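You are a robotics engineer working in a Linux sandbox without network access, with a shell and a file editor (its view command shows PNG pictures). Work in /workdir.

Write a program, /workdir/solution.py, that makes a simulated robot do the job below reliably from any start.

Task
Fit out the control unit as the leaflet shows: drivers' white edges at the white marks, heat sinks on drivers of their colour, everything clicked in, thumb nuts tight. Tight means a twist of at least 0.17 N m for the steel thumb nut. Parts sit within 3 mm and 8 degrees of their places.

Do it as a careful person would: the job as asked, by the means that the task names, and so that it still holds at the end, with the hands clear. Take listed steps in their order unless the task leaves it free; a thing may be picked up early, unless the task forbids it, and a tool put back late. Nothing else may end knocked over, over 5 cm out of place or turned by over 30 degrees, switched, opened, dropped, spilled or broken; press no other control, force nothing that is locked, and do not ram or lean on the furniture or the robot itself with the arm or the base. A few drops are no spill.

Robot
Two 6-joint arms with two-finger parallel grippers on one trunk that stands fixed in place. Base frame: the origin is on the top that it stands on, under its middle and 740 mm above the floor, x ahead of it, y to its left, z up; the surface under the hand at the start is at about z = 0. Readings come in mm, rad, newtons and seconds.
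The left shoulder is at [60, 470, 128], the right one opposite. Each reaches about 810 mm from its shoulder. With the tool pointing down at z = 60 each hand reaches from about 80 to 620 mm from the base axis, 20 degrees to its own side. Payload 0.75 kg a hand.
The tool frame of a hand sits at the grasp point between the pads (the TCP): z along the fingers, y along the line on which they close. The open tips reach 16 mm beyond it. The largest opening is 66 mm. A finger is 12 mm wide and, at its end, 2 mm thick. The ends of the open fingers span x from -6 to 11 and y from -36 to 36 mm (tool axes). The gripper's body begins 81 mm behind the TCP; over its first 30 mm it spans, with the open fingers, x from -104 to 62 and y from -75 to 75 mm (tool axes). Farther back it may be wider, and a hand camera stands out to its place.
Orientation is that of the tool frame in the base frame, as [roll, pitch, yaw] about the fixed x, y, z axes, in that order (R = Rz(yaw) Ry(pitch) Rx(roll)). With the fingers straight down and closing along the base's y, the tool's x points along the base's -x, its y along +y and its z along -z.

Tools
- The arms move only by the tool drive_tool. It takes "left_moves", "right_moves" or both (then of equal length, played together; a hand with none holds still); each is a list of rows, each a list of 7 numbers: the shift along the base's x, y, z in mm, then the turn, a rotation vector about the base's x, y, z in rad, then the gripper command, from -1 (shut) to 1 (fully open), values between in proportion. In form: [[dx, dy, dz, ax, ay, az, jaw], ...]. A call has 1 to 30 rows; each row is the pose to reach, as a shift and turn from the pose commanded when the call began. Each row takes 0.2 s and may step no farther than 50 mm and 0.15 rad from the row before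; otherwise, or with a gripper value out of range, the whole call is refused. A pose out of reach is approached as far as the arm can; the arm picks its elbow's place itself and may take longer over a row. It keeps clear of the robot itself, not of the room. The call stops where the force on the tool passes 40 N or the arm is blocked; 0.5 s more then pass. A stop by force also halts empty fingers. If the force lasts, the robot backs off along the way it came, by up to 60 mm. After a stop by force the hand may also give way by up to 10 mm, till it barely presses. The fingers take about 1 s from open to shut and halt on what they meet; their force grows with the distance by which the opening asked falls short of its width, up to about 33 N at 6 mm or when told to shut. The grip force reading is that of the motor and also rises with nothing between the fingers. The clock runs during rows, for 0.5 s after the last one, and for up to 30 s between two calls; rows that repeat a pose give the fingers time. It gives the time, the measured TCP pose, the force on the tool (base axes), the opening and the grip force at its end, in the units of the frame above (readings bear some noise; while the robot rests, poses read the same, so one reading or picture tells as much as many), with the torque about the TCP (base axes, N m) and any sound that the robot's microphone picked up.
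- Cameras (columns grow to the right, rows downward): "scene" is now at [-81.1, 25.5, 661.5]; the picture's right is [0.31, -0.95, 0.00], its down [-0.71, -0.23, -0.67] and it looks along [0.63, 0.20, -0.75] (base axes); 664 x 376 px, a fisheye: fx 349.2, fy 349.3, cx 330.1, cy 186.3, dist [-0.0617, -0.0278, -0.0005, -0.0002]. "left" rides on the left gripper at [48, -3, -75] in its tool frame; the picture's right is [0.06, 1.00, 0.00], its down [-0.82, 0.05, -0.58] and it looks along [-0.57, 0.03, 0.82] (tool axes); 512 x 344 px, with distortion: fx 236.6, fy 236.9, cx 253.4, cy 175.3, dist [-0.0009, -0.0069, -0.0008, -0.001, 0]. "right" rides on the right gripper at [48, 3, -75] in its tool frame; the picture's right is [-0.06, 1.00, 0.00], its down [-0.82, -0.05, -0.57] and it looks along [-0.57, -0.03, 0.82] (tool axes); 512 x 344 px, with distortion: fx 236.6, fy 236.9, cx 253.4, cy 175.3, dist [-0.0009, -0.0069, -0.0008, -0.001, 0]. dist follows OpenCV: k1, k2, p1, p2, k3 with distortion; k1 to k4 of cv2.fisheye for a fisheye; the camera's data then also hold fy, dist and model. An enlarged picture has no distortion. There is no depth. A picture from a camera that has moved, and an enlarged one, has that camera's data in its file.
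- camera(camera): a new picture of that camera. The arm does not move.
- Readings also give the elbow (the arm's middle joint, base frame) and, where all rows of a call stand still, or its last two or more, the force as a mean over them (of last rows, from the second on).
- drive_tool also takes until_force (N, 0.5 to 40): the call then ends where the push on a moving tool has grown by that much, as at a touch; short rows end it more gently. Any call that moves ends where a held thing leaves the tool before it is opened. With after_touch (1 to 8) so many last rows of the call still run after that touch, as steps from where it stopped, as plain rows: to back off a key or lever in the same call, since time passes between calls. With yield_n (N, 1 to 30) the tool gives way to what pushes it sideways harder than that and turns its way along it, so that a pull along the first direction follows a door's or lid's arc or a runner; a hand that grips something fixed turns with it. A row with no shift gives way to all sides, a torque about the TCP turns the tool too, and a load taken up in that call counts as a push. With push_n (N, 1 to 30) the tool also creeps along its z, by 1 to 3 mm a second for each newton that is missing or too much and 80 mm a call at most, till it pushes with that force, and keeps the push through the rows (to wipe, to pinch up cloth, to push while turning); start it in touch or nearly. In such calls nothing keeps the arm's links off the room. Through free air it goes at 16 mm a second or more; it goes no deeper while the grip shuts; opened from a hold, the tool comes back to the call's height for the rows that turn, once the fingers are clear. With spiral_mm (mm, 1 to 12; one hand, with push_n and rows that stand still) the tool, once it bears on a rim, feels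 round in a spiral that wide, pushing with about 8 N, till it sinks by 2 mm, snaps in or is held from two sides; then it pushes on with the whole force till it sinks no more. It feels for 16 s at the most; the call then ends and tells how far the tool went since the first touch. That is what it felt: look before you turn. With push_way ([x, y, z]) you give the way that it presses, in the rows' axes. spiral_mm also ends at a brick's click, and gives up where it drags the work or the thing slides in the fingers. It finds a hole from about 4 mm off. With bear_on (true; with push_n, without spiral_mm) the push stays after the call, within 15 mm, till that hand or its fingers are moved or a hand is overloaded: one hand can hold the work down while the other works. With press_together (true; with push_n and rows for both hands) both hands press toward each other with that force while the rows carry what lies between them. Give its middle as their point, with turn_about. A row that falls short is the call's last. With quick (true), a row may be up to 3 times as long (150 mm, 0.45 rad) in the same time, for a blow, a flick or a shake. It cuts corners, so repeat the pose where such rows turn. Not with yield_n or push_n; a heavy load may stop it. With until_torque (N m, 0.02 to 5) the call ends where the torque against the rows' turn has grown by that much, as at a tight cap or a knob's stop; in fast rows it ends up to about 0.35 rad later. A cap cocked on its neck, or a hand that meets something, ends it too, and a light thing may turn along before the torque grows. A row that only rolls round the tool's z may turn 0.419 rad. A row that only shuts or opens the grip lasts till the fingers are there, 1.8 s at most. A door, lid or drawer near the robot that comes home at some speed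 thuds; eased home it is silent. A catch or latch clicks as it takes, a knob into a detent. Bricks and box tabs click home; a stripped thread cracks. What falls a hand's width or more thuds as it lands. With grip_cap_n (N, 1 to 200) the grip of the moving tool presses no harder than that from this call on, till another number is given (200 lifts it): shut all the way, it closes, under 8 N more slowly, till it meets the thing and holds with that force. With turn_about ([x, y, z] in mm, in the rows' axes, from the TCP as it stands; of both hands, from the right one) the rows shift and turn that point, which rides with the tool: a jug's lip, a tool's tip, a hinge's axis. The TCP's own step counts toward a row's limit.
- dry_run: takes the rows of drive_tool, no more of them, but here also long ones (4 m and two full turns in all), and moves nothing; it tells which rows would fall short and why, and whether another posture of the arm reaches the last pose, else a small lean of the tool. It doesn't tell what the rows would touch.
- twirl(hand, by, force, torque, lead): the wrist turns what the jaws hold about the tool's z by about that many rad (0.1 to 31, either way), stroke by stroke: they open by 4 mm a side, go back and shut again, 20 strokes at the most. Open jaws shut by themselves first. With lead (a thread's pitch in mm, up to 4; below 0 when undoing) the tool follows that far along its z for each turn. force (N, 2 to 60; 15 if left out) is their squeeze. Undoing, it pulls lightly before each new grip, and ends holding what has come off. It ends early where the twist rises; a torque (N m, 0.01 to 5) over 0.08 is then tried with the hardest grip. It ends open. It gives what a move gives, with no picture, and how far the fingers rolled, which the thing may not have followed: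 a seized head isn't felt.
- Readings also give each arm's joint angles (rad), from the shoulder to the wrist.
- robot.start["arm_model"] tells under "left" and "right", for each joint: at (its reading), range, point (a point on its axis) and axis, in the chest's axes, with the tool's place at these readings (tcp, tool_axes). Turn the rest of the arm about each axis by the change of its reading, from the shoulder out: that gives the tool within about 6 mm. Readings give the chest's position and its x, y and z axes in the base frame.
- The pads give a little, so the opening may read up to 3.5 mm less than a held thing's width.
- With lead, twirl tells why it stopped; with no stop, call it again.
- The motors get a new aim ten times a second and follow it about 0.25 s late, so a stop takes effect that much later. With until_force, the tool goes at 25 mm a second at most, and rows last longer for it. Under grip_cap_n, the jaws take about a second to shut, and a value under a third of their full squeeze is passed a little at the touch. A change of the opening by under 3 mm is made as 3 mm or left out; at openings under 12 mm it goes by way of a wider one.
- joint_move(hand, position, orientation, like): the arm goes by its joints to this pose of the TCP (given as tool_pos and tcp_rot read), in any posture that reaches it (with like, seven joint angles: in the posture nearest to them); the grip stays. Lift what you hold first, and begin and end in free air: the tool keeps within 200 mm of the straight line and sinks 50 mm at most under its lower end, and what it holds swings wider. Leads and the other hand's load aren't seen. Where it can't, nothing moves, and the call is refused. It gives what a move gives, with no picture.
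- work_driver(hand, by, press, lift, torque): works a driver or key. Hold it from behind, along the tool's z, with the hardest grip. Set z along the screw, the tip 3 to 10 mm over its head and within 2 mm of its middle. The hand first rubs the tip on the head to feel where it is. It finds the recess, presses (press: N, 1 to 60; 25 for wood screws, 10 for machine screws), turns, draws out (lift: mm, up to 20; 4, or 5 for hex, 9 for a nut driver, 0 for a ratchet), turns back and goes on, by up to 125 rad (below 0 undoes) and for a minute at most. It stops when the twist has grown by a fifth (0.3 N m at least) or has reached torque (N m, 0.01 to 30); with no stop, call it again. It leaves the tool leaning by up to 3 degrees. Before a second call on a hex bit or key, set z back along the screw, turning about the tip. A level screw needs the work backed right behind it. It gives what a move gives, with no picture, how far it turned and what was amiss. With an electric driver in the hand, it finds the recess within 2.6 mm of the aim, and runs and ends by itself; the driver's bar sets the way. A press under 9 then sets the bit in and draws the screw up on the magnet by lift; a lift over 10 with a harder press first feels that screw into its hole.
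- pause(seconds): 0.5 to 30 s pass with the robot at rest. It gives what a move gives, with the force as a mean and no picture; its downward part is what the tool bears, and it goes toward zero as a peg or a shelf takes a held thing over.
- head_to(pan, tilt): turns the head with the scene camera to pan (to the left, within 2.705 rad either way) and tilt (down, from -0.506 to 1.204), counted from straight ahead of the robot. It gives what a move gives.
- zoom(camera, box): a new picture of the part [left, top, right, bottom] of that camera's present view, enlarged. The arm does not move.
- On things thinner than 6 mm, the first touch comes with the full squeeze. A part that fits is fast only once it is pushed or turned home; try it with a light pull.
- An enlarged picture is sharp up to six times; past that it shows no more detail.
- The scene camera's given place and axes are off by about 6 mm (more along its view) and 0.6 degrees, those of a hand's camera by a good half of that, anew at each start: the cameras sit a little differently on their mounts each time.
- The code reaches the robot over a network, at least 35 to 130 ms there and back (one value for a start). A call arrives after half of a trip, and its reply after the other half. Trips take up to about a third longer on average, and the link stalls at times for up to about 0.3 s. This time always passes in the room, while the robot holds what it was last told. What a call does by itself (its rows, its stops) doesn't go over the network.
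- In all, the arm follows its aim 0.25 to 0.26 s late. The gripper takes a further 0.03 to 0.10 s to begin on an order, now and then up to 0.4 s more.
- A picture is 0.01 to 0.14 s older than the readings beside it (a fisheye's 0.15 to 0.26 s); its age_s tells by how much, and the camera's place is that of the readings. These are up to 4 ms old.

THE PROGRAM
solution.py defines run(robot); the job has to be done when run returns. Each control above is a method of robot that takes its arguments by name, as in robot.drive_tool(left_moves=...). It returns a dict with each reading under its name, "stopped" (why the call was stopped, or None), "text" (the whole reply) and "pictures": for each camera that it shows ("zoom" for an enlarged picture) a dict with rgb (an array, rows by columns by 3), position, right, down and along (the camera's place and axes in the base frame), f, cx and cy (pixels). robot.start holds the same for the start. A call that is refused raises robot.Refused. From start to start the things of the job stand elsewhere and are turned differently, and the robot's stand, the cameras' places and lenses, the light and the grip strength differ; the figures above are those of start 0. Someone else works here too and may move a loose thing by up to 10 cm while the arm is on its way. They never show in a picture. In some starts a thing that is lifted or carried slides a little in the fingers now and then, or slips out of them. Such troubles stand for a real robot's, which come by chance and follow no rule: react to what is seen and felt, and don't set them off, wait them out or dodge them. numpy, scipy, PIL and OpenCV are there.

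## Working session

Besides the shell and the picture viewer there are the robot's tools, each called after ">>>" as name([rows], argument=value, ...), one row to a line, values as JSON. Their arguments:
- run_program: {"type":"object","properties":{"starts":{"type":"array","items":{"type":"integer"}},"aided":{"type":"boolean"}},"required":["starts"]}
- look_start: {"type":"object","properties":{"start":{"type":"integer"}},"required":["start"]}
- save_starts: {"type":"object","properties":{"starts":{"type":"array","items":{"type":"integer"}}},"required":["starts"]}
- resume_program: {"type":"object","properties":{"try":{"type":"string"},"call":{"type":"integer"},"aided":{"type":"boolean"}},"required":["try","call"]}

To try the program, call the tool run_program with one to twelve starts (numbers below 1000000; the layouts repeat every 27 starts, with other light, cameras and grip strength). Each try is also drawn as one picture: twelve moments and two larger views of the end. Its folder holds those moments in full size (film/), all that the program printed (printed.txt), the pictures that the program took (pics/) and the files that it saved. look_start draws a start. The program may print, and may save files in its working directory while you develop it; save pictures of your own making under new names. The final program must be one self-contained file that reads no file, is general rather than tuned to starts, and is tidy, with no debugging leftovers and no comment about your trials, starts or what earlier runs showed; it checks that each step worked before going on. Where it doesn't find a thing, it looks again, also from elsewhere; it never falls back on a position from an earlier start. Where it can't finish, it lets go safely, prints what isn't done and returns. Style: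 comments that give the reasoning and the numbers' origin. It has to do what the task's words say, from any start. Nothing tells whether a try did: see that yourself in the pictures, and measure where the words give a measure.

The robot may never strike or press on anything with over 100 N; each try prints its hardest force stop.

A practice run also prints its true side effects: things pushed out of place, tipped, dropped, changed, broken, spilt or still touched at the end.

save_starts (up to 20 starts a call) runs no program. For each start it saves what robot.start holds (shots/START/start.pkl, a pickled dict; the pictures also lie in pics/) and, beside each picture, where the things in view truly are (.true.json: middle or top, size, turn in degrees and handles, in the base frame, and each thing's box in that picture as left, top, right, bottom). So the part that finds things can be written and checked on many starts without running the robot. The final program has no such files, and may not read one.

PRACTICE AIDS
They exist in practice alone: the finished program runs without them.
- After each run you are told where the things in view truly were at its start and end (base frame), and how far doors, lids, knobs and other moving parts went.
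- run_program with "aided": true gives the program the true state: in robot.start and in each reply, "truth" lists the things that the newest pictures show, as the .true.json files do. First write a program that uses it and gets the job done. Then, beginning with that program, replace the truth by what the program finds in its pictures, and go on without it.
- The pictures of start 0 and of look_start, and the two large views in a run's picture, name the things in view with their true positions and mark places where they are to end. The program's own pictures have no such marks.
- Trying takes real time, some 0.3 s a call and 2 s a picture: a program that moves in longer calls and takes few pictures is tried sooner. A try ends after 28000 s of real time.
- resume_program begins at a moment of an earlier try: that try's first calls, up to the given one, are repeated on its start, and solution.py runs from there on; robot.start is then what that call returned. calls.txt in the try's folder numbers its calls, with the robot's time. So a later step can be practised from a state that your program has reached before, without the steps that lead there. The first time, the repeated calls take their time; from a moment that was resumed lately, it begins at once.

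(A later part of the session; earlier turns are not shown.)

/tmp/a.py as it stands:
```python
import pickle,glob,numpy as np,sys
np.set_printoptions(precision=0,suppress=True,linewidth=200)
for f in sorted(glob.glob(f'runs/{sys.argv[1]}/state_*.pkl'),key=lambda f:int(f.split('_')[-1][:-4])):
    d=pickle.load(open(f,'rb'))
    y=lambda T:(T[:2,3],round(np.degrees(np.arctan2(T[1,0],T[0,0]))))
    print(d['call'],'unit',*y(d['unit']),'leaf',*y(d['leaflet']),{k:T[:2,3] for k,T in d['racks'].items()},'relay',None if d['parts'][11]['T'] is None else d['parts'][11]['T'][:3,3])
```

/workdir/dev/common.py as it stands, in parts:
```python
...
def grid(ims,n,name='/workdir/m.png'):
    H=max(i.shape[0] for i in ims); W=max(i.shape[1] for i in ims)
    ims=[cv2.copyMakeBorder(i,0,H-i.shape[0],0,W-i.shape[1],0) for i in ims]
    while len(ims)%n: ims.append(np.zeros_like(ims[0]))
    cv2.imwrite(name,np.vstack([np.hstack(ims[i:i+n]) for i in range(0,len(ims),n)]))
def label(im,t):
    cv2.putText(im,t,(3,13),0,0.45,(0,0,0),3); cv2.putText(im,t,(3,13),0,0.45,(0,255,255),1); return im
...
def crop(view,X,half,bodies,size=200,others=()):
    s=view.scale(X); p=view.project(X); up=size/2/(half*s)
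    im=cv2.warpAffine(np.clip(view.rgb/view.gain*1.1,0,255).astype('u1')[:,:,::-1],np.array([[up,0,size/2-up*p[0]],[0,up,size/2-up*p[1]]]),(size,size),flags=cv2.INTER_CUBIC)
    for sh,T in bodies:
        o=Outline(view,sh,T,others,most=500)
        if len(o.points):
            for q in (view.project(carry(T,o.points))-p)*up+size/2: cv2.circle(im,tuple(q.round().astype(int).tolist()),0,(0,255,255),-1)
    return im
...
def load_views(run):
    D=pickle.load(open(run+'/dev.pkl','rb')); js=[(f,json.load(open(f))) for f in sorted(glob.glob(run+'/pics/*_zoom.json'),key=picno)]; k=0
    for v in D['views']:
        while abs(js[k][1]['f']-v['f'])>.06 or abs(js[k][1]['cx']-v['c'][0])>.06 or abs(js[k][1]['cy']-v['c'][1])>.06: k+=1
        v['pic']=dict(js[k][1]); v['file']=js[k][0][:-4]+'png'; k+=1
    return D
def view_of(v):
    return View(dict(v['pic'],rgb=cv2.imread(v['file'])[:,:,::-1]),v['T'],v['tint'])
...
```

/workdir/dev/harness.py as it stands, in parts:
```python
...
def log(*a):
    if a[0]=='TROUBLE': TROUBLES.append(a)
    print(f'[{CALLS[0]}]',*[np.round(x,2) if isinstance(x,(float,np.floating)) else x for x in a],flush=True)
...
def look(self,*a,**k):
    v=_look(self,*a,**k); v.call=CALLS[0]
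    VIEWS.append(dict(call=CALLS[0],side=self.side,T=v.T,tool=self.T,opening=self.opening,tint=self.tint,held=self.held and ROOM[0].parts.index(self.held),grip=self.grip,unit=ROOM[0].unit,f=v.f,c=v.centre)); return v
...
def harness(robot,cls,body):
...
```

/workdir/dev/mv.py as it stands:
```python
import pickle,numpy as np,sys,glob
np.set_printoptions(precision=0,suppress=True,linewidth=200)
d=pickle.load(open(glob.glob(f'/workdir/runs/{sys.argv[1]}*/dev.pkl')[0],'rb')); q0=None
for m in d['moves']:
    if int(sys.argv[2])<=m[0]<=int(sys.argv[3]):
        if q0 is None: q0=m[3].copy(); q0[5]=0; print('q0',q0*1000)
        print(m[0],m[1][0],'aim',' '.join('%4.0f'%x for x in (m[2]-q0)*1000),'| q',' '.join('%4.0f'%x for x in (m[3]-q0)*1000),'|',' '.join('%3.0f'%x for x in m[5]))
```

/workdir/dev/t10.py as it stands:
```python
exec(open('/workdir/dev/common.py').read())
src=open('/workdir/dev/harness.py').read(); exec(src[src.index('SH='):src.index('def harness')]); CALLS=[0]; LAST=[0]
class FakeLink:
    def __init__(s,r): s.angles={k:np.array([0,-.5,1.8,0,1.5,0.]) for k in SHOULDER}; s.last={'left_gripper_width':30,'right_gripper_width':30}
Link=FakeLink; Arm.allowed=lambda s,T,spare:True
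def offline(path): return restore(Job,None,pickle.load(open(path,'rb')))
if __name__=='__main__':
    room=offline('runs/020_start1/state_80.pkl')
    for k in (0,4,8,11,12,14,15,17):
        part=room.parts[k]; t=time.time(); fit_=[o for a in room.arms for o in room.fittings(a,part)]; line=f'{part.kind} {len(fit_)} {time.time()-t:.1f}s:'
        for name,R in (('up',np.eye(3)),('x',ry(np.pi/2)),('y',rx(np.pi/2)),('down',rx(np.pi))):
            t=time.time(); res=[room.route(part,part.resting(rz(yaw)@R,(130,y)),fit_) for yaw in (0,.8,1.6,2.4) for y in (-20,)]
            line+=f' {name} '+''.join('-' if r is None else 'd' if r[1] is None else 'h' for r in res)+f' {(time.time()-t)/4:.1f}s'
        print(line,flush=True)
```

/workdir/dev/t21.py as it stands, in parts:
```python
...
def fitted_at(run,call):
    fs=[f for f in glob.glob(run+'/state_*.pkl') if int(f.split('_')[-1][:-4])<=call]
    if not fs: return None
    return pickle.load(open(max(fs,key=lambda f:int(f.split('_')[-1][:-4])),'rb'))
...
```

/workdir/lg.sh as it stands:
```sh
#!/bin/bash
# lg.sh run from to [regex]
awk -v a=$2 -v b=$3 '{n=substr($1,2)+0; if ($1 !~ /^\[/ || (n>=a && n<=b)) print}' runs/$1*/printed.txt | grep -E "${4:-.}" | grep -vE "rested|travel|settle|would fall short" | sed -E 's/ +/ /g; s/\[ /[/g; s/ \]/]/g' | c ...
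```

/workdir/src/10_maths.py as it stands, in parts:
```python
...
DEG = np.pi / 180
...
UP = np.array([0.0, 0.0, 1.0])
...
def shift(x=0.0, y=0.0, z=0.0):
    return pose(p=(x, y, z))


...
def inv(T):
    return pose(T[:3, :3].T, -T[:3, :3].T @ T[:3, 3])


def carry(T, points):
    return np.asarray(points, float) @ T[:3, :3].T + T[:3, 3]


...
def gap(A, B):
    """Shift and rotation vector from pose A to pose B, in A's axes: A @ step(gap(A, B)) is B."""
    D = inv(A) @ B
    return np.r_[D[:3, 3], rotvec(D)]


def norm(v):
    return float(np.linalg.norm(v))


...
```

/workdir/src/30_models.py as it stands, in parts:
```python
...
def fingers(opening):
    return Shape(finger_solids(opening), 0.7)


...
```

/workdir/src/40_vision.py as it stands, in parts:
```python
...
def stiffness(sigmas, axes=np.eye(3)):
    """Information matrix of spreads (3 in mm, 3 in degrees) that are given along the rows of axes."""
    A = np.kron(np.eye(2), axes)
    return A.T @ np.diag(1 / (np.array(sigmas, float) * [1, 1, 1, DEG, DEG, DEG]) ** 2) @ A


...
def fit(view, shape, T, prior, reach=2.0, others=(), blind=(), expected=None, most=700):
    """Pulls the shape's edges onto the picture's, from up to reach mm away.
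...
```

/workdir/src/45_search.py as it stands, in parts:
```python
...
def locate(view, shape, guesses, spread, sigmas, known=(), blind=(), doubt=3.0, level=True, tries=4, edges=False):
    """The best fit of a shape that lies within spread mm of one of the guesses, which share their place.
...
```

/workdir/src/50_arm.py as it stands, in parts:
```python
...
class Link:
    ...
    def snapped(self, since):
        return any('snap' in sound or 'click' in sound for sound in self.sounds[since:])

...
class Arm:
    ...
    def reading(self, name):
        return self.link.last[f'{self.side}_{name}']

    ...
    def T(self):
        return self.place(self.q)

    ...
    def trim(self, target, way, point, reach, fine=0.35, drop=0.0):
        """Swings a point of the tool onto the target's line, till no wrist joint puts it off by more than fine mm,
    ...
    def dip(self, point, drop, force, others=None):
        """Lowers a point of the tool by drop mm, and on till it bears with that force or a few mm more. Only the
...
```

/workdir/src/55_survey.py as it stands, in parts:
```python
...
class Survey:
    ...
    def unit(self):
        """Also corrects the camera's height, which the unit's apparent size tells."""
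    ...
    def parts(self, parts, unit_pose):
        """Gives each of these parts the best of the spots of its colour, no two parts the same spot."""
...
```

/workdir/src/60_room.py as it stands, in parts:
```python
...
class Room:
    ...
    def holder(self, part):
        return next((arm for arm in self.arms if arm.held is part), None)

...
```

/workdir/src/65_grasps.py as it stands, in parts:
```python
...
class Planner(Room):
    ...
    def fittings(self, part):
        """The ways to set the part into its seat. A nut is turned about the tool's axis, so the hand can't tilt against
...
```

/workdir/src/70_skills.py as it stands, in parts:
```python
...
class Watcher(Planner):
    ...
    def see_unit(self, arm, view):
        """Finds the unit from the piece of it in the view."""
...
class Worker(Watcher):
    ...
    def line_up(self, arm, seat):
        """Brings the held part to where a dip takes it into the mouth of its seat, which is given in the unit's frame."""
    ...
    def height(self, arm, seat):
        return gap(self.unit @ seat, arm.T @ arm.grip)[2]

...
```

```bash
cd /workdir && cat dev/x_rock.py; cat build.sh; W=150 ./lg.sh 051_start5 545 600 'height|rock|TRIAL|miss' | head -40
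```

```text
LIMIT[0]=900
def rock(arm,point,force,sideways,twist=0):
    at=carry(arm.T,point); base=arm.q+SHOULDER_JOINT*friction(arm.q)+arm.leaning(-UP*force,at)
    ks=np.arange(1,17)
    arm.follow([base+min(k/3,1,(17-k)/3)*(arm.leaning(sideways*np.array([np.cos(k*1.05),np.sin(k*1.05),0]),at)+np.eye(6)[5]*twist*np.sin(k*1.7)) for k in ks]+[base]*2)
def body(room):
    part=room.parts[PART]
    if not room.holder(part):
        while not room.holder(part): room.fetch(part)
        room.link.do('pause',seconds=.5); checkpoint(room,'held')
    arm=room.holder(part)
    o=[o for o in room.fittings(part) if o.arm is arm and o.grasp.number==arm.grasp.number][0]; seat=inv(room.unit)@o.T
    rng=np.random.default_rng(1)
    for sideways,twist in TRIALS:
        off=np.r_[rng.uniform(-.5,.5),rng.uniform(-1,1),0]
        u=room.unit; room.line_up(arm,seat@shift(*off)); point=arm.grip[:3,3]; g=lambda: gap(room.unit@seat,arm.T@arm.grip)/[1,1,1,DEG,DEG,DEG]
        arm.dip(point,max(room.height(arm,seat)-part.rim,0),4); hs=[g()]
        for force in (5,8):
            if room.height(arm,seat)>3: rock(arm,point,force,sideways,twist); hs.append(g())
        log('TRIAL',sideways,twist,'drag before %.1f'%norm(gap(u,room.unit)[:2]),' > '.join(' '.join('%.1f'%x for x in h[:5]) for h in hs))
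        if room.link.snapped(0): break
        arm.relax(); s=arm.T; arm.glide([shift(z=z)@s for z in (2,5,9,15,25)])
    print(' '*2500)
def run(robot): harness(robot,Job,body)
#!/bin/bash
# build.sh experiment.py [state.pkl]: src + harness + experiment -> solution.py
cd /workdir; cat src/[0-9]*.py dev/harness.py > solution.py
if [ -n "$2" ]; then echo "STATE='$(base64 -w0 $2)'" >> solution.py; else echo "STATE=None" >> solution.py; fi
cat $1 >> solution.py; python3 -m py_compile solution.py && wc -l solution.py
[548] miss [0.14 1.81 -0. 2.4 -3.62 -0.23] 37.18
[552] miss [-0.16 -0.85 -0. -0.19 0.1 -0.33] 5.46
[552] miss [-0.16 -0.85 -0. -0.19 0.1 -0.33] 5.46
[555] miss [-0.08 -0.25 -0. 0.06 0.15 -0.14] 5.04
[558] TRIAL 1 0 drag before 0.9 -0.6 0.8 5.8 0.1 0.1 > -0.5 0.8 5.2 0.2 -0.1 > -0.4 0.8 4.7 0.4 -0.1
[561] miss [0.53 0.43 0. 2.38 -3.56 0.29] 28.44
[566] miss [1.26 -0.05 0. 0.31 -2.06 -0.19] 4.98
[566] miss [1.26 -0.05 0. 0.31 -2.06 -0.19] 4.98
[572] miss [0.27 -0.11 0. -0.15 0.17 -0.09] 3.91
[575] TRIAL 2 0 drag before 0.4 -0.1 0.3 5.7 -0.1 0.1 > 0.4 0.2 4.1 -0.1 0.1 > 0.4 0.4 3.6 0.0 0.0
[578] miss [-0.02 1.59 0. 2.65 -3.35 -0.16] 32.29
[582] miss [-4.58 -3.09 -0.01 -0.26 0.18 0.07] 7.58
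[582] miss [-4.58 -3.09 -0.01 -0.26 0.18 0.07] 7.58
[585] miss [0.34 -0.65 0. -0.11 0.28 -0.07] 5.09
[588] TRIAL 0 0.04 drag before 4.8 -0.1 -1.2 6.0 -0.2 0.4 > -0.1 -1.3 5.5 -0.1 0.2 > -0.1 -0.9 5.3 -0.2 0.0
[591] miss [0.21 0.58 0. 2.5 -3.55 0.02] 29.6
[597] miss [0.96 -0.13 0. 0.15 -1.28 0.55] 2.75
[597] miss [0.96 -0.13 0. 0.15 -1.28 0.55] 2.75
```

```bash
cd /workdir && cat > dev/x_scan.py <<'E'
LIMIT[0]=900
def body(room):
    part=room.parts[8]; arm=room.holder(part)
    o=[o for o in room.fittings(part) if o.arm is arm and o.grasp.number==arm.grasp.number][0]; seat=inv(room.unit)@o.T
    room.line_up(arm,seat)
    g=lambda: gap(room.unit@seat,arm.T@arm.grip)/[1,1,1,DEG,DEG,DEG]
    f=lambda h:' '.join('%.1f'%x for x in h)
    for dx,dy in [(0,0),(.6,0),(1.2,0),(2,0),(3,0),(-.6,0),(-1.2,0),(-2,0),(-3,0),(0,.7),(0,1.4),(0,2.2),(0,3.2),(0,-.7),(0,-1.4),(0,-2.2),(0,-3.2),(0,0)]:
        point=arm.grip[:3,3]; u=room.unit
        view=arm.look(carry(room.unit@seat,[(0,0,0),(0,0,part.rim+20)]),part.shape.radius+16); room.see_unit(arm,view)
        arm.trim(room.unit@seat@shift(dx,dy,5.6)@inv(arm.grip),-UP,point,10,0.25,room.height(arm,seat)-5.6)
        arm.dip(point,max(room.height(arm,seat)-part.rim,0),4); hs=[g()]; fs=[arm.reading('force')[2]]
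        for force in (6,8,11):
            arm.dip(point,0,force); hs.append(g()); fs.append(arm.reading('force')[2])
            if hs[-1][2]<3.8: break
        log('SCAN',dx,dy,'drag %.1f'%norm(gap(u,room.unit)[:2]),' > '.join(f(h[:3]) for h in hs),'|',f(hs[-1][3:]),'|',f(fs))
        if room.link.snapped(0): break
        for _ in range(3):
            if room.height(arm,seat)<part.rim+2: arm.dip(point,room.height(arm,seat)-part.rim-4,0)
    print(' '*2500)
def run(robot): harness(robot,Job,body)
E
./build.sh dev/x_scan.py runs/051_start5/state_545.pkl
```

```text
2294 solution.py
```

>>> resume_program(try="051_start5", call=545, aided=true)

```text
start 5: the program ran to its end; ended at 1019 s after 189 calls; force stops 0; side effects: cu fuse0 is still touched; picture: runs/052_start5/film.png
truly, at the start (base frame, mm): control unit middle [336.0, 94.0, 47.0], turned -91.0 degrees; fan bridge middle [459.0, 385.0, 7.0], turned -95.0 degrees; red motor driver middle [226.0, 267.0, 7.0], turned -163.0 degrees; green motor driver middle [200.0, 322.0, 7.0], turned 93.0 degrees; blue motor driver middle [192.0, 127.0, 7.0], turned -135.0 degrees; purple motor driver middle [146.0, 365.0, 7.0], turned 47.0 degrees; red heat sink middle [395.0, 276.0, 7.0], turned -70.0 degrees; green heat sink middle [354.0, 232.0, 7.0], turned 40.0 degrees; red blade fuse middle [428.0, -140.0, 3.0], turned 62.0 degrees; blue blade fuse middle [481.0, -21.0, 3.0], turned 119.0 degrees; yellow blade fuse middle [359.0, -188.0, 3.0], turned -68.0 degrees; relay middle [194.0, 35.0, 7.0], turned -75.0 degrees; green terminal block middle [339.0, -83.0, 6.0], turned 55.0 degrees; orange terminal block middle [147.0, -13.0, 6.0], turned 94.0 degrees; steel thumb nut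 middle [424.0, -75.0, 7.0], turned 110.0 degrees; steel thumb nut middle [336.0, -254.0, 7.0], turned -6.0 degrees
truly, at the end (base frame, mm): control unit middle [336.0, 95.0, 48.0], turned -91.0 degrees; fan bridge middle [459.0, 385.0, 7.0], turned -95.0 degrees; blue motor driver middle [357.0, 77.0, 52.0], turned -91.0 degrees; purple motor driver middle [357.0, 41.0, 53.0], turned -92.0 degrees; blue heat sink middle [359.0, 77.0, 66.0], turned -91.0 degrees; purple heat sink middle [358.0, 41.0, 66.0], turned -92.0 degrees; red blade fuse middle [308.0, 165.0, 61.0], turned -91.0 degrees; blue blade fuse middle [481.0, -21.0, 3.0], turned 119.0 degrees; yellow blade fuse middle [359.0, -188.0, 3.0], turned -68.0 degrees; relay middle [194.0, 35.0, 7.0], turned -75.0 degrees; green terminal block middle [339.0, -83.0, 6.0], turned 55.0 degrees; orange terminal block middle [147.0, -13.0, 6.0], turned 94.0 degrees; steel thumb nut middle [424.0, -75.0, 7.0], turned 110.0 degrees; steel thumb nut middle [336.0, -254.0, 7.0], turned -6.0 degrees; driver rack middle [269.0, 365.0, 6.0], turned -90.0 degrees; fuse rack middle [269.0, -170.0, 7.0], turned -90.0 degrees
                                                                                                                                                                                                                                                                                                                                                                                                                                                                                                                                                                                                                                                                                                                                                                                                                                                                                                                                                                                                                                                                                                                                                                                                                                                   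                                                                                                                                                                                                                                                                                                                                                                                                                                                                                                                                                                                                                                                                                                                                                                                                                                                                                                                                                                                                                                                                                                                                                                                                                                                                                                      
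[734] END real 294.59 cpu 4.62 sim 1019.1
```

```bash
cd /workdir && W=190 ./lg.sh 052_start5 545 800 'SCAN|HEARD|STOP'
```

```text
[566] SCAN 0 0 drag 0.1 -0.3 -0.6 6.3 > -0.4 -0.7 5.9 > -0.2 -0.7 5.2 > -0.3 -0.6 4.4 | 0.7 -2.2 0.3 | 3.2 4.2 6.0 8.3
[577] SCAN 0.6 0 drag 0.2 -0.5 0.6 6.4 > -0.5 0.5 5.6 > -0.5 0.6 5.2 > -0.5 0.8 4.8 | 1.1 -3.0 1.3 | 2.6 5.1 6.4 8.8
[589] SCAN 1.2 0 drag 0.1 -0.3 0.4 6.0 > -0.5 0.0 5.3 > -0.4 -0.0 5.0 > -0.5 -0.0 4.8 | 1.2 -3.5 0.4 | 3.9 6.2 8.7 11.0
[601] SCAN 2 0 drag 0.1 1.9 -0.9 6.2 > 1.9 -1.0 6.2 > 1.9 -1.0 6.2 > 1.8 -1.1 6.2 | 1.2 -4.2 -0.3 | 5.8 10.1 11.6 11.8
[612] SCAN 3 0 drag 0.3 4.0 0.3 6.3 > 4.0 0.3 6.3 > 3.9 0.2 6.3 > 3.8 0.1 6.3 | 1.8 -5.0 -0.0 | 3.6 4.7 7.0 10.1
[619] SCAN -0.6 0 drag 0.1 -0.5 -0.5 6.4 > -0.5 -0.5 5.3 > -0.5 -0.4 5.2 > -0.6 -0.5 4.6 | 1.8 -4.1 0.2 | 3.8 4.6 6.8 8.6
[628] SCAN -1.2 0 drag 0.1 -1.1 -0.9 5.7 > -1.0 -0.9 5.4 > -1.2 -0.8 5.1 > -1.2 -0.8 5.1 | 2.2 -4.6 0.2 | 3.9 4.7 7.8 11.5
[637] SCAN -2 0 drag 0.7 -2.6 0.2 6.4 > -2.7 0.2 6.4 > -2.8 0.2 6.4 > -2.8 0.2 6.4 | 2.4 -4.2 0.4 | 4.5 8.6 8.8 13.3
[643] SCAN -3 0 drag 0.3 -4.2 -0.3 6.4 > -4.3 -0.3 6.4 > -4.3 -0.4 6.4 > -4.3 -0.4 6.5 | 2.4 -3.8 0.4 | 4.5 6.0 7.4 11.8
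[651] SCAN 0 0.7 drag 0.1 -0.6 1.1 6.7 > -0.5 1.4 5.5 > -0.5 1.4 4.9 > -0.5 1.5 4.5 | 3.2 -5.3 0.1 | 2.8 3.2 8.4 10.5
[660] SCAN 0 1.4 drag 0.3 -0.9 1.6 6.5 > -0.7 1.7 5.2 > -0.8 1.6 5.1 > -0.8 1.6 5.0 | 3.3 -5.7 -0.2 | 4.2 2.3 7.2 9.1
[671] SCAN 0 2.2 drag 0.2 -0.7 2.9 6.2 > -0.9 2.8 6.2 > -0.9 2.8 6.2 > -0.9 2.7 6.2 | 3.6 -6.1 -0.1 | 3.3 5.7 7.0 9.0
[682] SCAN 0 3.2 drag 0.2 -0.3 2.9 6.1 > -0.3 2.9 6.1 > -0.3 2.9 6.1 > -0.3 2.8 6.1 | 4.0 -6.2 -0.3 | 4.7 8.0 8.8 10.9
[691] SCAN 0 -0.7 drag 0.2 -0.6 -0.4 6.0 > -0.7 -0.4 5.5 > -0.9 -0.4 5.4 > -0.9 -0.4 5.0 | 3.8 -6.7 -0.4 | 3.5 5.3 7.9 12.8
[702] SCAN 0 -1.4 drag 0.4 0.5 -0.9 5.9 > 0.4 -0.9 5.8 > -0.4 -0.7 5.6 > -0.4 -0.7 5.5 | 3.9 -7.0 -0.4 | 3.8 4.7 7.3 10.4
[710] SCAN 0 -2.2 drag 0.3 0.4 -2.5 5.5 > 0.4 -2.5 5.5 > 0.4 -2.5 5.4 > 0.4 -2.4 5.4 | 3.6 -7.7 -0.4 | 5.2 7.3 9.4 10.6
[721] SCAN 0 -3.2 drag 0.3 -0.1 -3.3 6.7 > -0.1 -3.3 6.7 > -0.1 -3.3 6.7 > -0.2 -3.4 6.7 | 3.7 -7.7 -0.5 | 9.2 4.8 10.2 11.1
[731] SCAN 0 0 drag 0.1 -0.7 -0.5 6.2 > -0.8 -0.3 5.7 > -0.9 -0.3 5.2 > -0.8 -0.5 3.7 | 5.0 -7.6 -0.4 | 4.5 5.8 7.8 8.9
```

```bash
cd /workdir && W=150 ./lg.sh 050_start5 1124 1160 '^\[' | grep -vE "trim|before" | head -24; echo; W=150 ./lg.sh 050_start5 1240 1262 '^\[' | grep -vE "trim|before" | head -24; echo;  W=150 ./lg.sh 050_start3 1058 1100 '^\[' | grep -vE "trim|before" | head -30
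```

```text
[1124] TRUE orange terminal block [67. -15.45 57.27] yaw 0 tilt 0
[1124] CHECKPOINT orange block
[1124] PLAN orange bridge 2 left 1 52.88 54.17 left 52.88 54.28
[1128] see orange bridge 30 0.61 0.71 [451.17 391.2 6.16] moved [-1.87 -0.98 2.56] tilt 1.46
[1128] see orange bridge 300 0.62 0.71 [451.19 391.22 6.29] moved [-1.85 -0.97 2.69] tilt 1.63
[1131] see orange bridge 1 0.64 0.74 [451.9 391.73 8.5] moved [0.73 0.52 2.35] tilt 3.14
[1131] see orange bridge 30 0.64 0.74 [451.9 391.72 8.47] moved [0.73 0.51 2.32] tilt 3.18
[1131] see orange bridge 300 0.7 0.75 [451.67 391.69 4.59] moved [0.5 0.49 -1.57] tilt 3.34
[1133] STOPPED drive_tool stopped in row 9 (left hand): the arm was blocked (forearm on something outside); the commanded pose is now the measured one
[1133] TROUBLE stopped in row 9 (left hand): the arm was blocked (forearm on something outside); the commanded pose is now the measured one
[1135] PLAN orange bridge 2 left 1 2.88 11.19 left 2.88 4.21
[1142] see orange bridge 30 0.57 0.65 [450.95 392.16 6.12] moved [-0.72 0.47 1.53] tilt 0.15
[1142] see orange bridge 300 0.6 0.67 [451.26 392.26 2.12] moved [-0.41 0.57 -2.47] tilt 0.61
[1142] PLAN orange bridge 2 left 1 53.84 55.53 left 53.84 55.57
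[1147] see orange bridge 30 0.57 0.64 [450.5 392.57 6.19] moved [-0.46 0.41 0.08] tilt 0.71
[1147] see orange bridge 300 0.57 0.64 [450.47 392.56 1.76] moved [-0.48 0.4 -4.35] tilt 0.97
[1151] see orange bridge 1 0.59 0.74 [450.57 392.55 6.58] moved [0.08 -0.03 0.39] tilt 0.19
[1151] see orange bridge 30 0.58 0.75 [450.57 392.52 6.51] moved [0.07 -0.05 0.32] tilt 0.28
[1151] see orange bridge 300 0.66 0.73 [450.86 392.26 5.51] moved [0.36 -0.31 -0.69] tilt 5.32
[1153] STOPPED drive_tool stopped in row 4 (left hand): the force on the tool passed its limit at 40 N (the readings are from after the stop); the com
[1153] TROUBLE stopped in row 4 (left hand): the force on the tool passed its limit at 40 N (the readings are from after the stop); the commanded pose
[1156] PLAN orange bridge 2 left 1 1.92 9.85 left 1.92 2.83

[1241] see steel nut 2 0.76 0.63 [170.79 -0.86 8.61] moved [0.94 -0.36 2.09] tilt 0.02
[1244] see steel nut 1 0.59 0.66 [170.93 -0.6 8.45] moved [0.13 0.25 -0.16] tilt 0.07
[1249] at part [0.44 0.13 0.39 -0.01 -0.19 -0.07] [1.1, -1.7, 2.2]
[1250] shut 23.0 30.0 [0.42 0.14 0.57 0.09 -0.3 -0.13]
[1255] held nut 0.67 246 [0.03 -0.04 0.98 0. 0. 0.]
[1257] miss [-0.41 1.21 0. 5.54 1.02 -0.06] 29.71
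[1259] unit 0.62 424 [-0.19 0.08 0.03 0.02 -0.02 0.11] z -0.44
[1259] held nut 0.7 236 [-0.01 -0.03 -1.24 0. 0. 0.]
[1259] TROUBLE the steel nut has slid in the fingers
[1262] ASIDE steel nut [170. 0. 0.]

[1062] held nut 0.32 255 [0. -0.01 -2.08 0. -0. -0.]
[1063] miss [-0.42 -2.9 0. -3.21 1.74 -0.14] 43.31
[1067] unit 0.73 350 [0.08 0.22 -0.95 -0.01 0. 0.16] z -0.72
[1067] held nut 0.37 249 [0.01 -0. -2.71 -0. 0. 0.]
[1067] miss [1.09 -0.14 0. -0.06 -0.19 -0.14] 7.95
[1067] miss [1.09 -0.14 0. -0.06 -0.19 -0.14] 7.95
[1072] unit 0.73 349 [0.26 -0.27 0.36 -0.01 -0.04 -0.11] z -0.36
[1072] held nut 0.37 250 [0.01 0. -2.68 -0. 0. 0.]
[1072] miss [-0.12 0.02 -0. 0.2 -0.23 -0.13] 9.11
[1073] height [-0.89 -0.25 9.42 0.46 -0.24 0.01] [-9.3, -14.3, 0.3]
[1074] height [-0.89 -0.35 9.32 0.46 -0.24 0.] [2.7, 4.3, 11.9]
[1075] press 8 [8.9, 13.9, 18.1] [372.95 -3.8 95.36]
[1075] height [-0.97 -0.3 9.33 0.61 -0.33 0.] [8.9, 13.9, 18.1]
[1077] SPIRAL t: 1631.6
[1077] height [-0.14 -3.07 6.51 1.44 -0.94 -0.5] [15.6, 23.5, 13.1]
[1082] unit 0.75 518 [-0.03 -0.02 -0.02 -0.02 0.03 -0.01] z -0.3
[1082] nut height 0.16 [0.08 -0.01 5.93 0. 0. -0.]
[1082] TROUBLE the steel nut is not on its stud
```

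```bash
cd /workdir && grep -h "TRUE" runs/050_start{5,12,3,13}/printed.txt | grep -E "fuse|relay|block" | sed -E 's/ +/ /g' | cut -c1-90 | head -40; W=150 ./lg.sh 050_start12 672 692 '^\[' | grep -vE "trim|before" | head -24; cat dev/t19.py
```

```text
[685] TRUE red blade fuse [-66.82 -16.09 55.09] yaw 0 tilt 3
[848] TRUE blue blade fuse [-44.19 -16.09 56.39] yaw -179 tilt 3
[940] TRUE yellow blade fuse [-21.38 -16.42 55.36] yaw 1 tilt 2
[1018] TRUE relay [ 6.02 -15.2 61.41] yaw -179 tilt 3
[1072] TRUE green terminal block [ 38.16 -15.51 57.23] yaw 0 tilt 0
[1124] TRUE orange terminal block [ 67. -15.45 57.27] yaw 0 tilt 0
[723] TRUE red blade fuse [109.66 218.77 250. ] yaw 137 tilt 64
[852] TRUE blue blade fuse [-44.39 -39.77 55.14] yaw 178 tilt 1
[902] TRUE yellow blade fuse [-125.94 40.59 245.82] yaw -38 tilt 91
[987] TRUE relay [ 8. -38.93 61.24] yaw 180 tilt 6
[1063] TRUE green terminal block [ 38.85 -39.58 57.19] yaw 180 tilt 0
[1130] TRUE orange terminal block [ 67.85 -39.17 57.6 ] yaw 180 tilt 0
[680] TRUE red blade fuse [-72.1 -31.02 55.1 ] yaw -1 tilt 3
[734] TRUE blue blade fuse [-49.05 -31.68 55.16] yaw -180 tilt 1
[825] TRUE yellow blade fuse [-26.66 -30.61 55.08] yaw 178 tilt 1
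[888] TRUE relay [ 2.57 -31.1 61.27] yaw 179 tilt 3
[953] TRUE green terminal block [ 32.97 -32.2 57.17] yaw 0 tilt 0
[1006] TRUE orange terminal block [ 62.39 -32.14 57.35] yaw 179 tilt 0
[858] TRUE red blade fuse [-62.08 -35.2 55.78] yaw 179 tilt 2
[971] TRUE blue blade fuse [-39.53 -35.89 55.3 ] yaw -179 tilt 2
[1144] TRUE yellow blade fuse [-16.04 -35.68 56.36] yaw 0 tilt 4
[1383] TRUE relay [125.87 140.69 7. ] yaw -34 tilt 90
[1443] TRUE green terminal block [ 43.58 -35.83 57.29] yaw -180 tilt 0
[1901] TRUE orange terminal block [-72.57 238.14 6. ] yaw 23 tilt 90
[678] at part [-1.19 0.36 1.35 -0.58 0.1 0.11] [-0.9, -1.3, 0.1]
[679] shut 17.5 32.6 [-1.03 0.33 1.41 -0.58 0.1 0.11]
[681] held red fuse 0.84 345 [0.07 -0.06 -0.41 -0.35 0.4 0.07] opening 17.5
[684] held red fuse 0.74 333 [-0.3 -0. 0.16 0.02 0.36 0.26] opening 17.5
[690] giver 0.58 526 [2.65 0.54 -1.11 0.09 -0.05 0.35]
[690] given 0.1 157 [0.35 0.09 0.13 0.05 0.14 -0.31]
[690] TROUBLE the left hand does not see the red fuse
# t19 run state calls [partidx]: crops round the held part (or round that part's seat), raw and with overlay
exec(open('/workdir/dev/t10.py').read().split("if __name__")[0])
run=glob.glob(f'/workdir/runs/{sys.argv[1]}*')[0]; D=load_views(run); room=offline(f'{run}/state_{sys.argv[2]}.pkl'); ims=[]
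half=float(sys.argv[5]) if len(sys.argv)>5 else 22
for call in map(int,sys.argv[3].split(',')):
    v=[v for v in D['views'] if v['call']==call][-1]; view=view_of(v); F=(fingers(round(v['opening']*2)/2),v['tool'])
    b=[(UNIT,v['unit']),F]+[(p.shape,v['unit']@p.seat) for p in room.parts if p.fitted]
    if v['held'] is not None: b.append((room.parts[v['held']].shape,v['tool']@v['grip']))
    else: p=room.parts[int(sys.argv[4])]; b.append((p.shape,v['unit']@p.seat))
    X=carry(b[-1][1],b[-1][0].middle)
    ims+=[label(crop(view,X,half,[],300),str(call)),crop(view,X,half,b,300)]
grid(ims,4)
```

```bash
cd /workdir && ls runs/050_start3 | grep state_ | tr '\n' ' '; W=150 ./lg.sh 050_start3 1036 1062 '^\[' | grep -vE "trim|before" | tail -12; rm -f m.png; python3 dev/t19.py 050_start3 1039 1062,1067,1072,1082 15 30
```

```text
state_1006.pkl state_1041.pkl state_1232.pkl state_1340.pkl state_1374.pkl state_185.pkl state_218.pkl state_252.pkl state_416.pkl state_448.pkl state_478.pkl state_511.pkl state_545.pkl state_680.pkl state_734.pkl state_81.pkl state_825.pkl state_888.pkl state_953.pkl [1036] press 8 [3.7, -5.3, 15.6] [384.02 91.73 75.95]
[1040] unit 0.52 1313 [-0. 0. -0. -0. 0. -0.] z 0.22
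[1040] seated scores [0.7 0.69 0.15 0.71 0.7 0.71 0.69]
[1040] seated orange bridge 0.7 589 [-0.21 0.22 -0.12 0.31 -0.08 -0.07]
[1041] TRUE fan bridge [-1.69 20.92 82.75] yaw 179 tilt 0
[1041] CHECKPOINT orange bridge
[1041] PLAN steel nut 3 right 1 0.0 0.19 right 0.0 1.85
[1047] see steel nut 2 0.77 0.6 [485.63 -82.63 9.86] moved [-0.2 -1.64 1.62] tilt 0.02
[1051] see steel nut 1 0.68 0.55 [485.48 -82.71 9.38] moved [-0.15 -0.08 -0.48] tilt 0.06
[1056] at part [-0.61 -0.07 4.71 0.59 0.01 -0.08] [-8.4, -8.4, -0.7]
[1057] shut 22.9 33.1 [-0.75 -0.07 4.71 0.59 0.01 -0.09]
[1062] held nut 0.32 255 [0. -0.01 -2.08 0. -0. -0.]Traceback (most recent call last):
  File "/workdir/dev/t19.py", line 3, in <module>
    run=glob.glob(f'/workdir/runs/{sys.argv[1]}*')[0]; D=load_views(run); room=offline(f'{run}/state_{sys.argv[2]}.pkl'); ims=[]
                                                                               ~~~~~~~^^^^^^^^^^^^^^^^^^^^^^^^^^^^^^^^^^
  File "<string>", line 6, in offline
FileNotFoundError: [Errno 2] No such file or directory: '/workdir/runs/050_start3/state_1039.pkl'
```

```bash
cd /workdir && rm -f m.png; python3 dev/t19.py 050_start3 1041 1051,1062,1072,1082 15 30; python3 dev/mv.py 050_start3 1051 1080 | cut -c1-170 | head -30
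```

```text
q0 [ 761.  951.  662.  -66. 1558.    0.]
1052 r aim   -1   14    9    2   -8   30 | q    0    0    0    0    0   30 |   2   2   3
1053 r aim   -1   14    9   -8  -16   30 | q    0    1    4   -9  -19   28 |   5   5   3
1054 r aim   -1   21   42   -8  -64   33 | q    0    5   30   -9  -59   30 |   4   4   3
1055 r aim   -1   24   56   -8  -73   34 | q    1    4   62   -9  -80   30 |   5   6   2
1056 r aim   -1   24   56   -8  -87   34 | q    0    4   70   -9  -99   30 |  -8  -8  -1
1057 r aim   -1   24   56   -8  -94   34 | q    0    5   68   -9  -98   30 |  -5  -5  -0
1058 r aim   -1   24   56   -8  -94   34 | q    0    6   66   -9  -97   30 |  -5  -4   1
1059 r aim   -1   24   56   -8  -94 1605 | q    1    5   60   -4  -87 1593 | -12 -12  -1
1060 r aim   -1   24   56   -8  -94 1605 | q    0    3   61   -7  -90 1602 |  -9  -8   1
1061 r aim   -1  -35  -20   -7  -18 1605 | q    1    9  -46   -7    4 1599 |  -2  -1  -5
1063 r aim  233  -22 -305   -2  309 1123 | q  232   21 -426   -4  372 1124 |  -2  -4   0
1064 r aim  235 -110  -83    0  142 1126 | q  235  -42 -174   -6  191 1122 |  12  18   2
1065 r aim  235 -110  -83    0  142 1126 | q  236 -100  -62   -2  129 1126 |  11  17   2
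1066 r aim  235 -110  -83    0  142 1126 | q  233  -87  -93   -6  145 1123 |  10  15   1
1068 r aim  235 -110  -84   -1  147 1126 | q  233  -94  -94    1  153 1123 |   4   6  -2
1069 r aim  235 -110  -84   -2  148 1126 | q  233  -93  -97   -2  154 1125 |  -4  -5  -5
1070 r aim  235 -110  -84   -2  150 1126 | q  234  -97  -84   -4  143 1126 |   0   0  -2
1071 r aim  235 -110  -84   -2  140 1126 | q  234 -100  -73   -4  131 1126 |  10  15   2
1073 r aim  234  -53  -73   -4  131 1126 | q  234  -93  -57   -2  122 1124 |  -9 -14   0
1074 r aim  234  -58  -57   -2  122 1124 | q  234  -94  -55   -2  121 1124 |   3   4  12
1075 r aim  234  -54  -44   -2  121 1124 | q  234 -100  -45   -2  113 1124 |   9  14  18
1076 r aim  234 -100  -45   -2  113 1124 | q  234  -99  -46   -2  114 1124 |  -7  -9 -11
1077 r aim  231 -144   48   -4   47 1130 | q  231 -144   48   -4   47 1130 |  16  24  13
1078 r aim  231 -144   48   -4   47 1130 | q  231 -146   52   -4   44 1130 |  15  23  13
1079 r aim  231 -146   52   -4   44 1130 | q  231 -146   52   -4   44 1130 |  14  22  13
1080 r aim  231 -146   52   -4   44 1130 | q  231 -155   95   -4   35 1132 |   9  14  11
```

View /workdir/m.png

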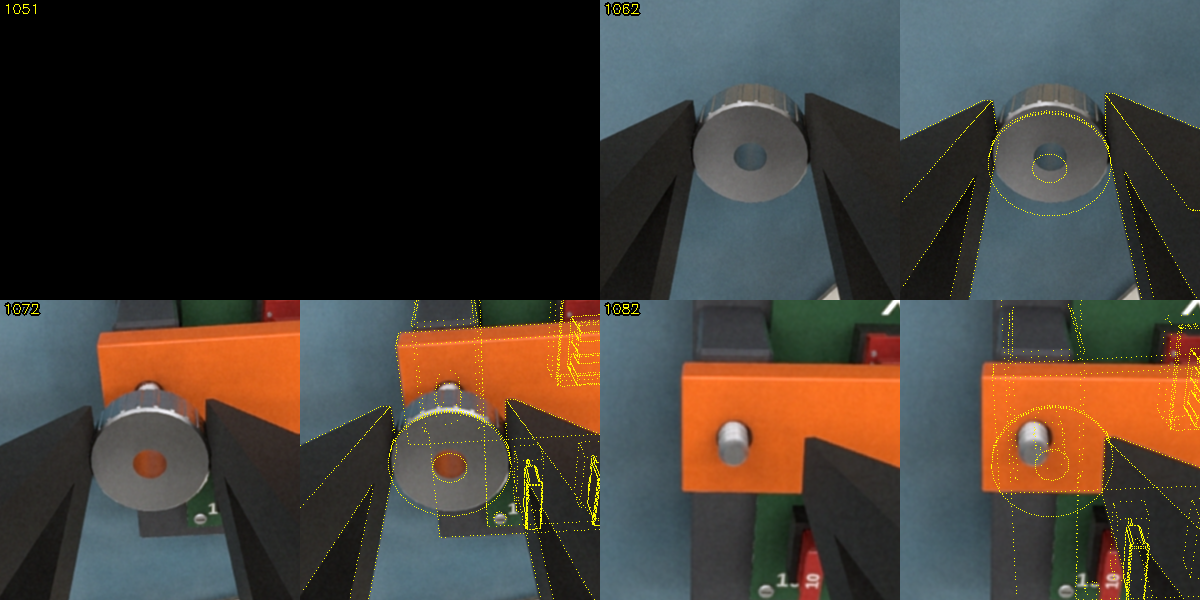

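```bash
cd /workdir && python3 dev/mv.py 050_start5 1131 1134 | cut -c1-170; python3 /tmp/a.py 050_start5 | tail -7 | cut -c1-150; python3 - <<'E'
exec(open('/workdir/dev/t10.py').read().split("if __name__")[0])
ims=[]
for run,calls in (('050_start12',[690,870]),('050_start5',[737,872])):
    D=load_views('runs/'+run); 
    for c in calls:
        v=[v for v in D['views'] if v['call']<=c][-1]; view=view_of(v); ims.append(label(np.ascontiguousarray(np.clip(view.rgb*1.3,0,255).astype('u1')[:,:,::-1]),f'{run} {v["call"]}'))
grid(ims,2)
E
```

```text
q0 [-406. 1111.  737. 2244. 2094.    0.]
1134 l aim    0    3   -7    2    1 -1390 | q    0    0    0    0    0 -1391 |   5  -3  -2
1018 unit [353. 300.] -86 leaf [539.  32.] 5 {'fuse': array([ 258., -168.]), 'driver': array([258., 369.])} relay [322. 294.  53.]
1072 unit [353. 300.] -86 leaf [539.  32.] 5 {'fuse': array([ 258., -168.]), 'driver': array([258., 369.])} relay [322. 294.  53.]
1124 unit [353. 300.] -86 leaf [539.  32.] 5 {'fuse': array([ 258., -168.]), 'driver': array([258., 369.])} relay [322. 294.  53.]
1202 unit [353. 300.] -86 leaf [539.  32.] 5 {'fuse': array([ 258., -168.]), 'driver': array([258., 369.])} relay [322. 294.  53.]
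1358 unit [353. 300.] -87 leaf [539.  32.] 5 {'fuse': array([ 258., -168.]), 'driver': array([258., 369.])} relay [322. 294.  53.]
1535 unit [352. 298.] -85 leaf [539.  32.] 5 {'fuse': array([ 258., -168.]), 'driver': array([258., 369.])} relay [322. 294.  53.]
1569 unit [353. 298.] -86 leaf [539.  32.] 5 {'fuse': array([ 258., -168.]), 'driver': array([258., 369.])} relay [322. 294.  53.]
```

View /workdir/m.png

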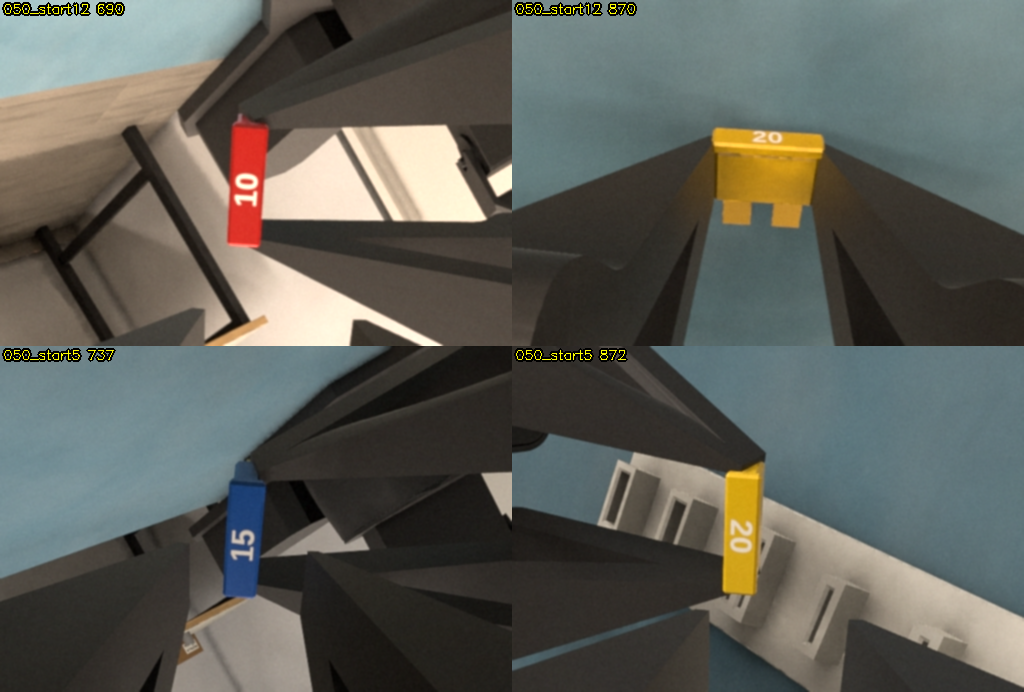

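```bash
cd /workdir && sed -n 1,22p dev/t10.py | cut -c1-260; cat > dev/t22.py <<'E'
# hand-over looks offline
exec(open('/workdir/dev/t10.py').read().split("if __name__")[0])
import re
ims=[]
for run in sys.argv[1:]:
    run=glob.glob(f'/workdir/runs/{run}*')[0]; D=load_views(run)
    st=sorted(glob.glob(run+'/state_*.pkl'))[0]; room=offline(st)
    L=[l for l in open(run+'/printed.txt') if ' given ' in l]
    for l in L:
        c=int(l[1:l.index(']')]); old=float(l.split()[2])
        v=[v for v in D['views'] if v['call']==c][-1]; view=view_of(v)
        g=[w for w in D['views'] if w['call']<c and w['side']!=v['side']][-1]
        if g['held'] is None: continue
        first=[w for w in D['views'] if g['call']<w['call']<=c][0] is v
        if not first and old>0.3: continue
        part=room.parts[g['held']]; own=[(fingers(round(v['opening']*2)/2),v['tool'])]; G=(fingers(round(g['opening']*2)/2),g['tool']); P=g['tool']@g['grip']
        f=fit(view,G[0],G[1],stiffness([6]*3+[.5]*3),6,[(part.shape,P),*own],own); error=f.T@inv(G[1]); hands=[(G[0],f.T),*own]
        a=fit(view,part.shape,error@P,stiffness([1,1,1,1.5,1.5,1.5]),2,hands,hands)
        b=locate(view,part.shape,[error@P],7,[2,2,2,2,2,2],[],own,level=False); b2=fit(view,part.shape,b.T,stiffness([2,2,2,2,2,2]),1,hands,own,error@P)
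        d=lambda T:(inv(view.T)@T@shift(*part.shape.middle))[:3,3]
        print(run[-7:],c,part.name,'old %.2f giver %.2f'%(old,f.score),(d(error@P)-d(P)).round(1),'| %.2f'%a.score,(d(a.T)-d(error@P)).round(1),'| %.2f %.2f'%(b.score,b2.score),(d(b2.T)-d(error@P)).round(1),(gap(error@P,b2.T)[3:]/DEG).round(1))
        if old<.3: X=carry(P,part.shape.middle); ims+=[crop(view,X,25,[(part.shape,error@P),hands[0]],300),crop(view,X,25,[(part.shape,b2.T)],300)]
grid(ims,4)
E
rm -f m.png; python3 dev/t22.py 050_start12 050_start5 050_start3 050_start13 | sed -E 's/ +/ /g'
```

```text
exec(open('/workdir/dev/common.py').read())
src=open('/workdir/dev/harness.py').read(); exec(src[src.index('SH='):src.index('def harness')]); CALLS=[0]; LAST=[0]
class FakeLink:
    def __init__(s,r): s.angles={k:np.array([0,-.5,1.8,0,1.5,0.]) for k in SHOULDER}; s.last={'left_gripper_width':30,'right_gripper_width':30}
Link=FakeLink; Arm.allowed=lambda s,T,spare:True
def offline(path): return restore(Job,None,pickle.load(open(path,'rb')))
if __name__=='__main__':
    room=offline('runs/020_start1/state_80.pkl')
    for k in (0,4,8,11,12,14,15,17):
        part=room.parts[k]; t=time.time(); fit_=[o for a in room.arms for o in room.fittings(a,part)]; line=f'{part.kind} {len(fit_)} {time.time()-t:.1f}s:'
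        for name,R in (('up',np.eye(3)),('x',ry(np.pi/2)),('y',rx(np.pi/2)),('down',rx(np.pi))):
            t=time.time(); res=[room.route(part,part.resting(rz(yaw)@R,(130,y)),fit_) for yaw in (0,.8,1.6,2.4) for y in (-20,)]
            line+=f' {name} '+''.join('-' if r is None else 'd' if r[1] is None else 'h' for r in res)+f' {(time.time()-t)/4:.1f}s'
        print(line,flush=True)
start12 690 red fuse old 0.10 giver 0.58 [ 0.2 -0.3 4.4] | 0.48 [-0.9 0.1 0.1] | 0.47 0.51 [-0.8 -0.2 0.5] [ 0.5 2. -0.4]
start12 745 blue fuse old 0.13 giver 0.57 [ 0.7 2.9 -3.5] | 0.39 [-1. -0.1 -0.4] | 0.38 0.39 [-1.1 0.7 -3.4] [-0.6 -0.4 -0.5]
start12 778 blue fuse old 0.15 giver 0.55 [ 0.8 1.2 -1.4] | 0.49 [-1.4 -0.3 -0. ] | 0.53 0.51 [-1.4 0.7 -3.4] [-0.4 0.2 -0.4]
start12 815 blue fuse old 0.43 giver 0.57 [1.2 0.3 1.6] | 0.49 [-1.5 0.2 -0.4] | 0.46 0.49 [-1.5 -0. 0. ] [-0.7 1.3 0.2]
start12 932 white relay old 0.65 giver 0.49 [2.1 1.2 1.3] | 0.65 [-1.7 0.3 -0.9] | 0.54 0.60 [-1.7 0.3 -1.2] [-0.4 0.4 0.1]
start12 1032 green block old 0.71 giver 0.38 [ 1. -1. 2.9] | 0.71 [-0.8 0.7 -1.2] | 0.56 0.67 [-0.8 0.8 -1.5] [ 0.7 0. -0. ]
start12 1092 orange block old 0.81 giver 0.45 [ 0.7 -0.4 2.5] | 0.80 [-1.4 0.2 -0. ] | 0.69 0.77 [-1.4 0.2 0.1] [ 1.2 -0.2 0.1]
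_start5 533 red fuse old 0.51 giver 0.65 [-2.4 -1. 0.1] | 0.50 [ 0.6 -0. 0.1] | 0.47 0.53 [ 0.6 0.3 -0.7] [ 0. -1.3 -0.1]
_start5 734 blue fuse old 0.46 giver 0.43 [ 3.9 1.4 -0.1] | 0.46 [-1.4 -0. -0.1] | 0.36 0.37 [-2.4 1.7 0.3] [-0.3 -2.7 -0.2]
_start5 737 blue fuse old 0.13 giver 0.22 [ 2.3 2.3 -1.4] | 0.37 [ 0.4 -0. -0.5] | 0.36 0.44 [ 0.6 -0.3 0.9] [-0.6 0.9 0.3]
_start5 777 blue fuse old 0.10 giver 0.28 [ 3.8 3.5 -4.3] | 0.45 [-0.4 -0.5 -1. ] | 0.41 0.42 [-0.8 3.1 -2.8] [-0.5 -1.4 0. ]
_start5 815 blue fuse old 0.36 giver 0.31 [ 3.4 1.5 -1.8] | 0.10 [-0. 0.2 0.1] | 0.30 0.29 [-2.6 3.1 -1.4] [0.2 0.2 1.6]
_start5 872 yellow fuse old 0.21 giver 0.61 [-2.2 -1.1 0.3] | 0.49 [-1.4 0.3 -0.2] | 0.47 0.50 [-1.8 0.4 -1.3] [ 0.7 1.8 -0.6]
_start5 907 yellow fuse old 0.43 giver 0.64 [-2.3 -0.5 2. ] | 0.43 [-0. 0.2 -0.3] | 0.44 0.46 [ 0. 0.8 -3. ] [-0. 0. -0.]
_start5 966 white relay old 0.65 giver 0.47 [4. 2. 1.5] | 0.65 [-1.6 0.3 -0.7] | 0.55 0.59 [-1.9 0.3 -0.5] [ 0.5 -0.6 0.3]
_start5 1043 green block old 0.82 giver 0.70 [-3. 0.2 0.3] | 0.15 [-0.1 0. -0.3] | 0.65 0.82 [ 3.7 0.3 -0.3] [-0.4 -0.4 -0.2]
_start5 1097 orange block old 0.75 giver 0.63 [-2.5 0.7 -2.6] | 0.75 [ 1.2 -0.7 2.2] | 0.66 0.74 [ 1.2 -0.9 2.7] [-0.2 0.4 -0.1]
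_start3 576 red fuse old 0.49 giver 0.85 [-0.5 0.5 2.9] | 0.49 [ 1.2 0. -0.3] | 0.49 0.52 [ 1.3 0. -0.3] [-0.1 -2. 0.4]
_start3 705 blue fuse old 0.43 giver 0.64 [-1.4 1.2 2.8] | 0.43 [ 0.8 0.5 -0.5] | 0.36 0.46 [ 0.8 0.7 -1.6] [ 0.1 -1.7 -0. ]
_start3 759 yellow fuse old 0.52 giver 0.69 [-2.1 -0.7 -0.3] | 0.52 [ 0.3 0.2 -0.3] | 0.52 0.57 [ 0.4 0. -0.7] [ 0.1 -1.2 -0.6]
_start3 857 white relay old 0.58 giver 0.61 [-0.9 -0.5 0.9] | 0.59 [ 0.5 0.6 -2.2] | 0.56 0.58 [ 0.6 0.7 -2.6] [ 0.8 -0.4 0.5]
_start3 919 green block old 0.76 giver 0.56 [ 2.3 -1.5 1.5] | 0.76 [-1.5 0.4 -1.3] | 0.64 0.76 [-1.5 0.5 -1.4] [ 0.4 -0.1 0.2]
_start3 977 orange block old 0.79 giver 0.70 [-0.4 -0.3 3.3] | 0.79 [ 1.1 0.2 -0.8] | 0.68 0.79 [ 1.1 0.2 -0.9] [-0.5 0.2 -0. ]
start13 712 red fuse old 0.60 giver 0.58 [ 3.8 -0.6 -1.3] | 0.60 [-1.1 -0. 0.2] | 0.56 0.58 [-1.1 0.1 -0.1] [-0.5 -0.5 -0.7]
start13 935 blue fuse old 0.40 giver 0.58 [ 2.9 -0.9 0.5] | 0.41 [-1.2 -0.1 -0. ] | 0.38 0.44 [-1.4 0.3 -1.1] [ 0.8 1.3 -0.8]
start13 995 yellow fuse old 0.53 giver 0.44 [ 2.5 -1.4 0.4] | 0.52 [-0.4 0.4 -0.8] | 0.52 0.55 [-0.3 0.9 -2.8] [-0.8 0.8 0.3]
start13 1408 green block old 0.79 giver 0.69 [0.5 0.6 2.1] | 0.80 [-0.3 0.8 -2.2] | 0.64 0.78 [-0.4 0.9 -2.8] [-0. -0.5 -0. ]
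```

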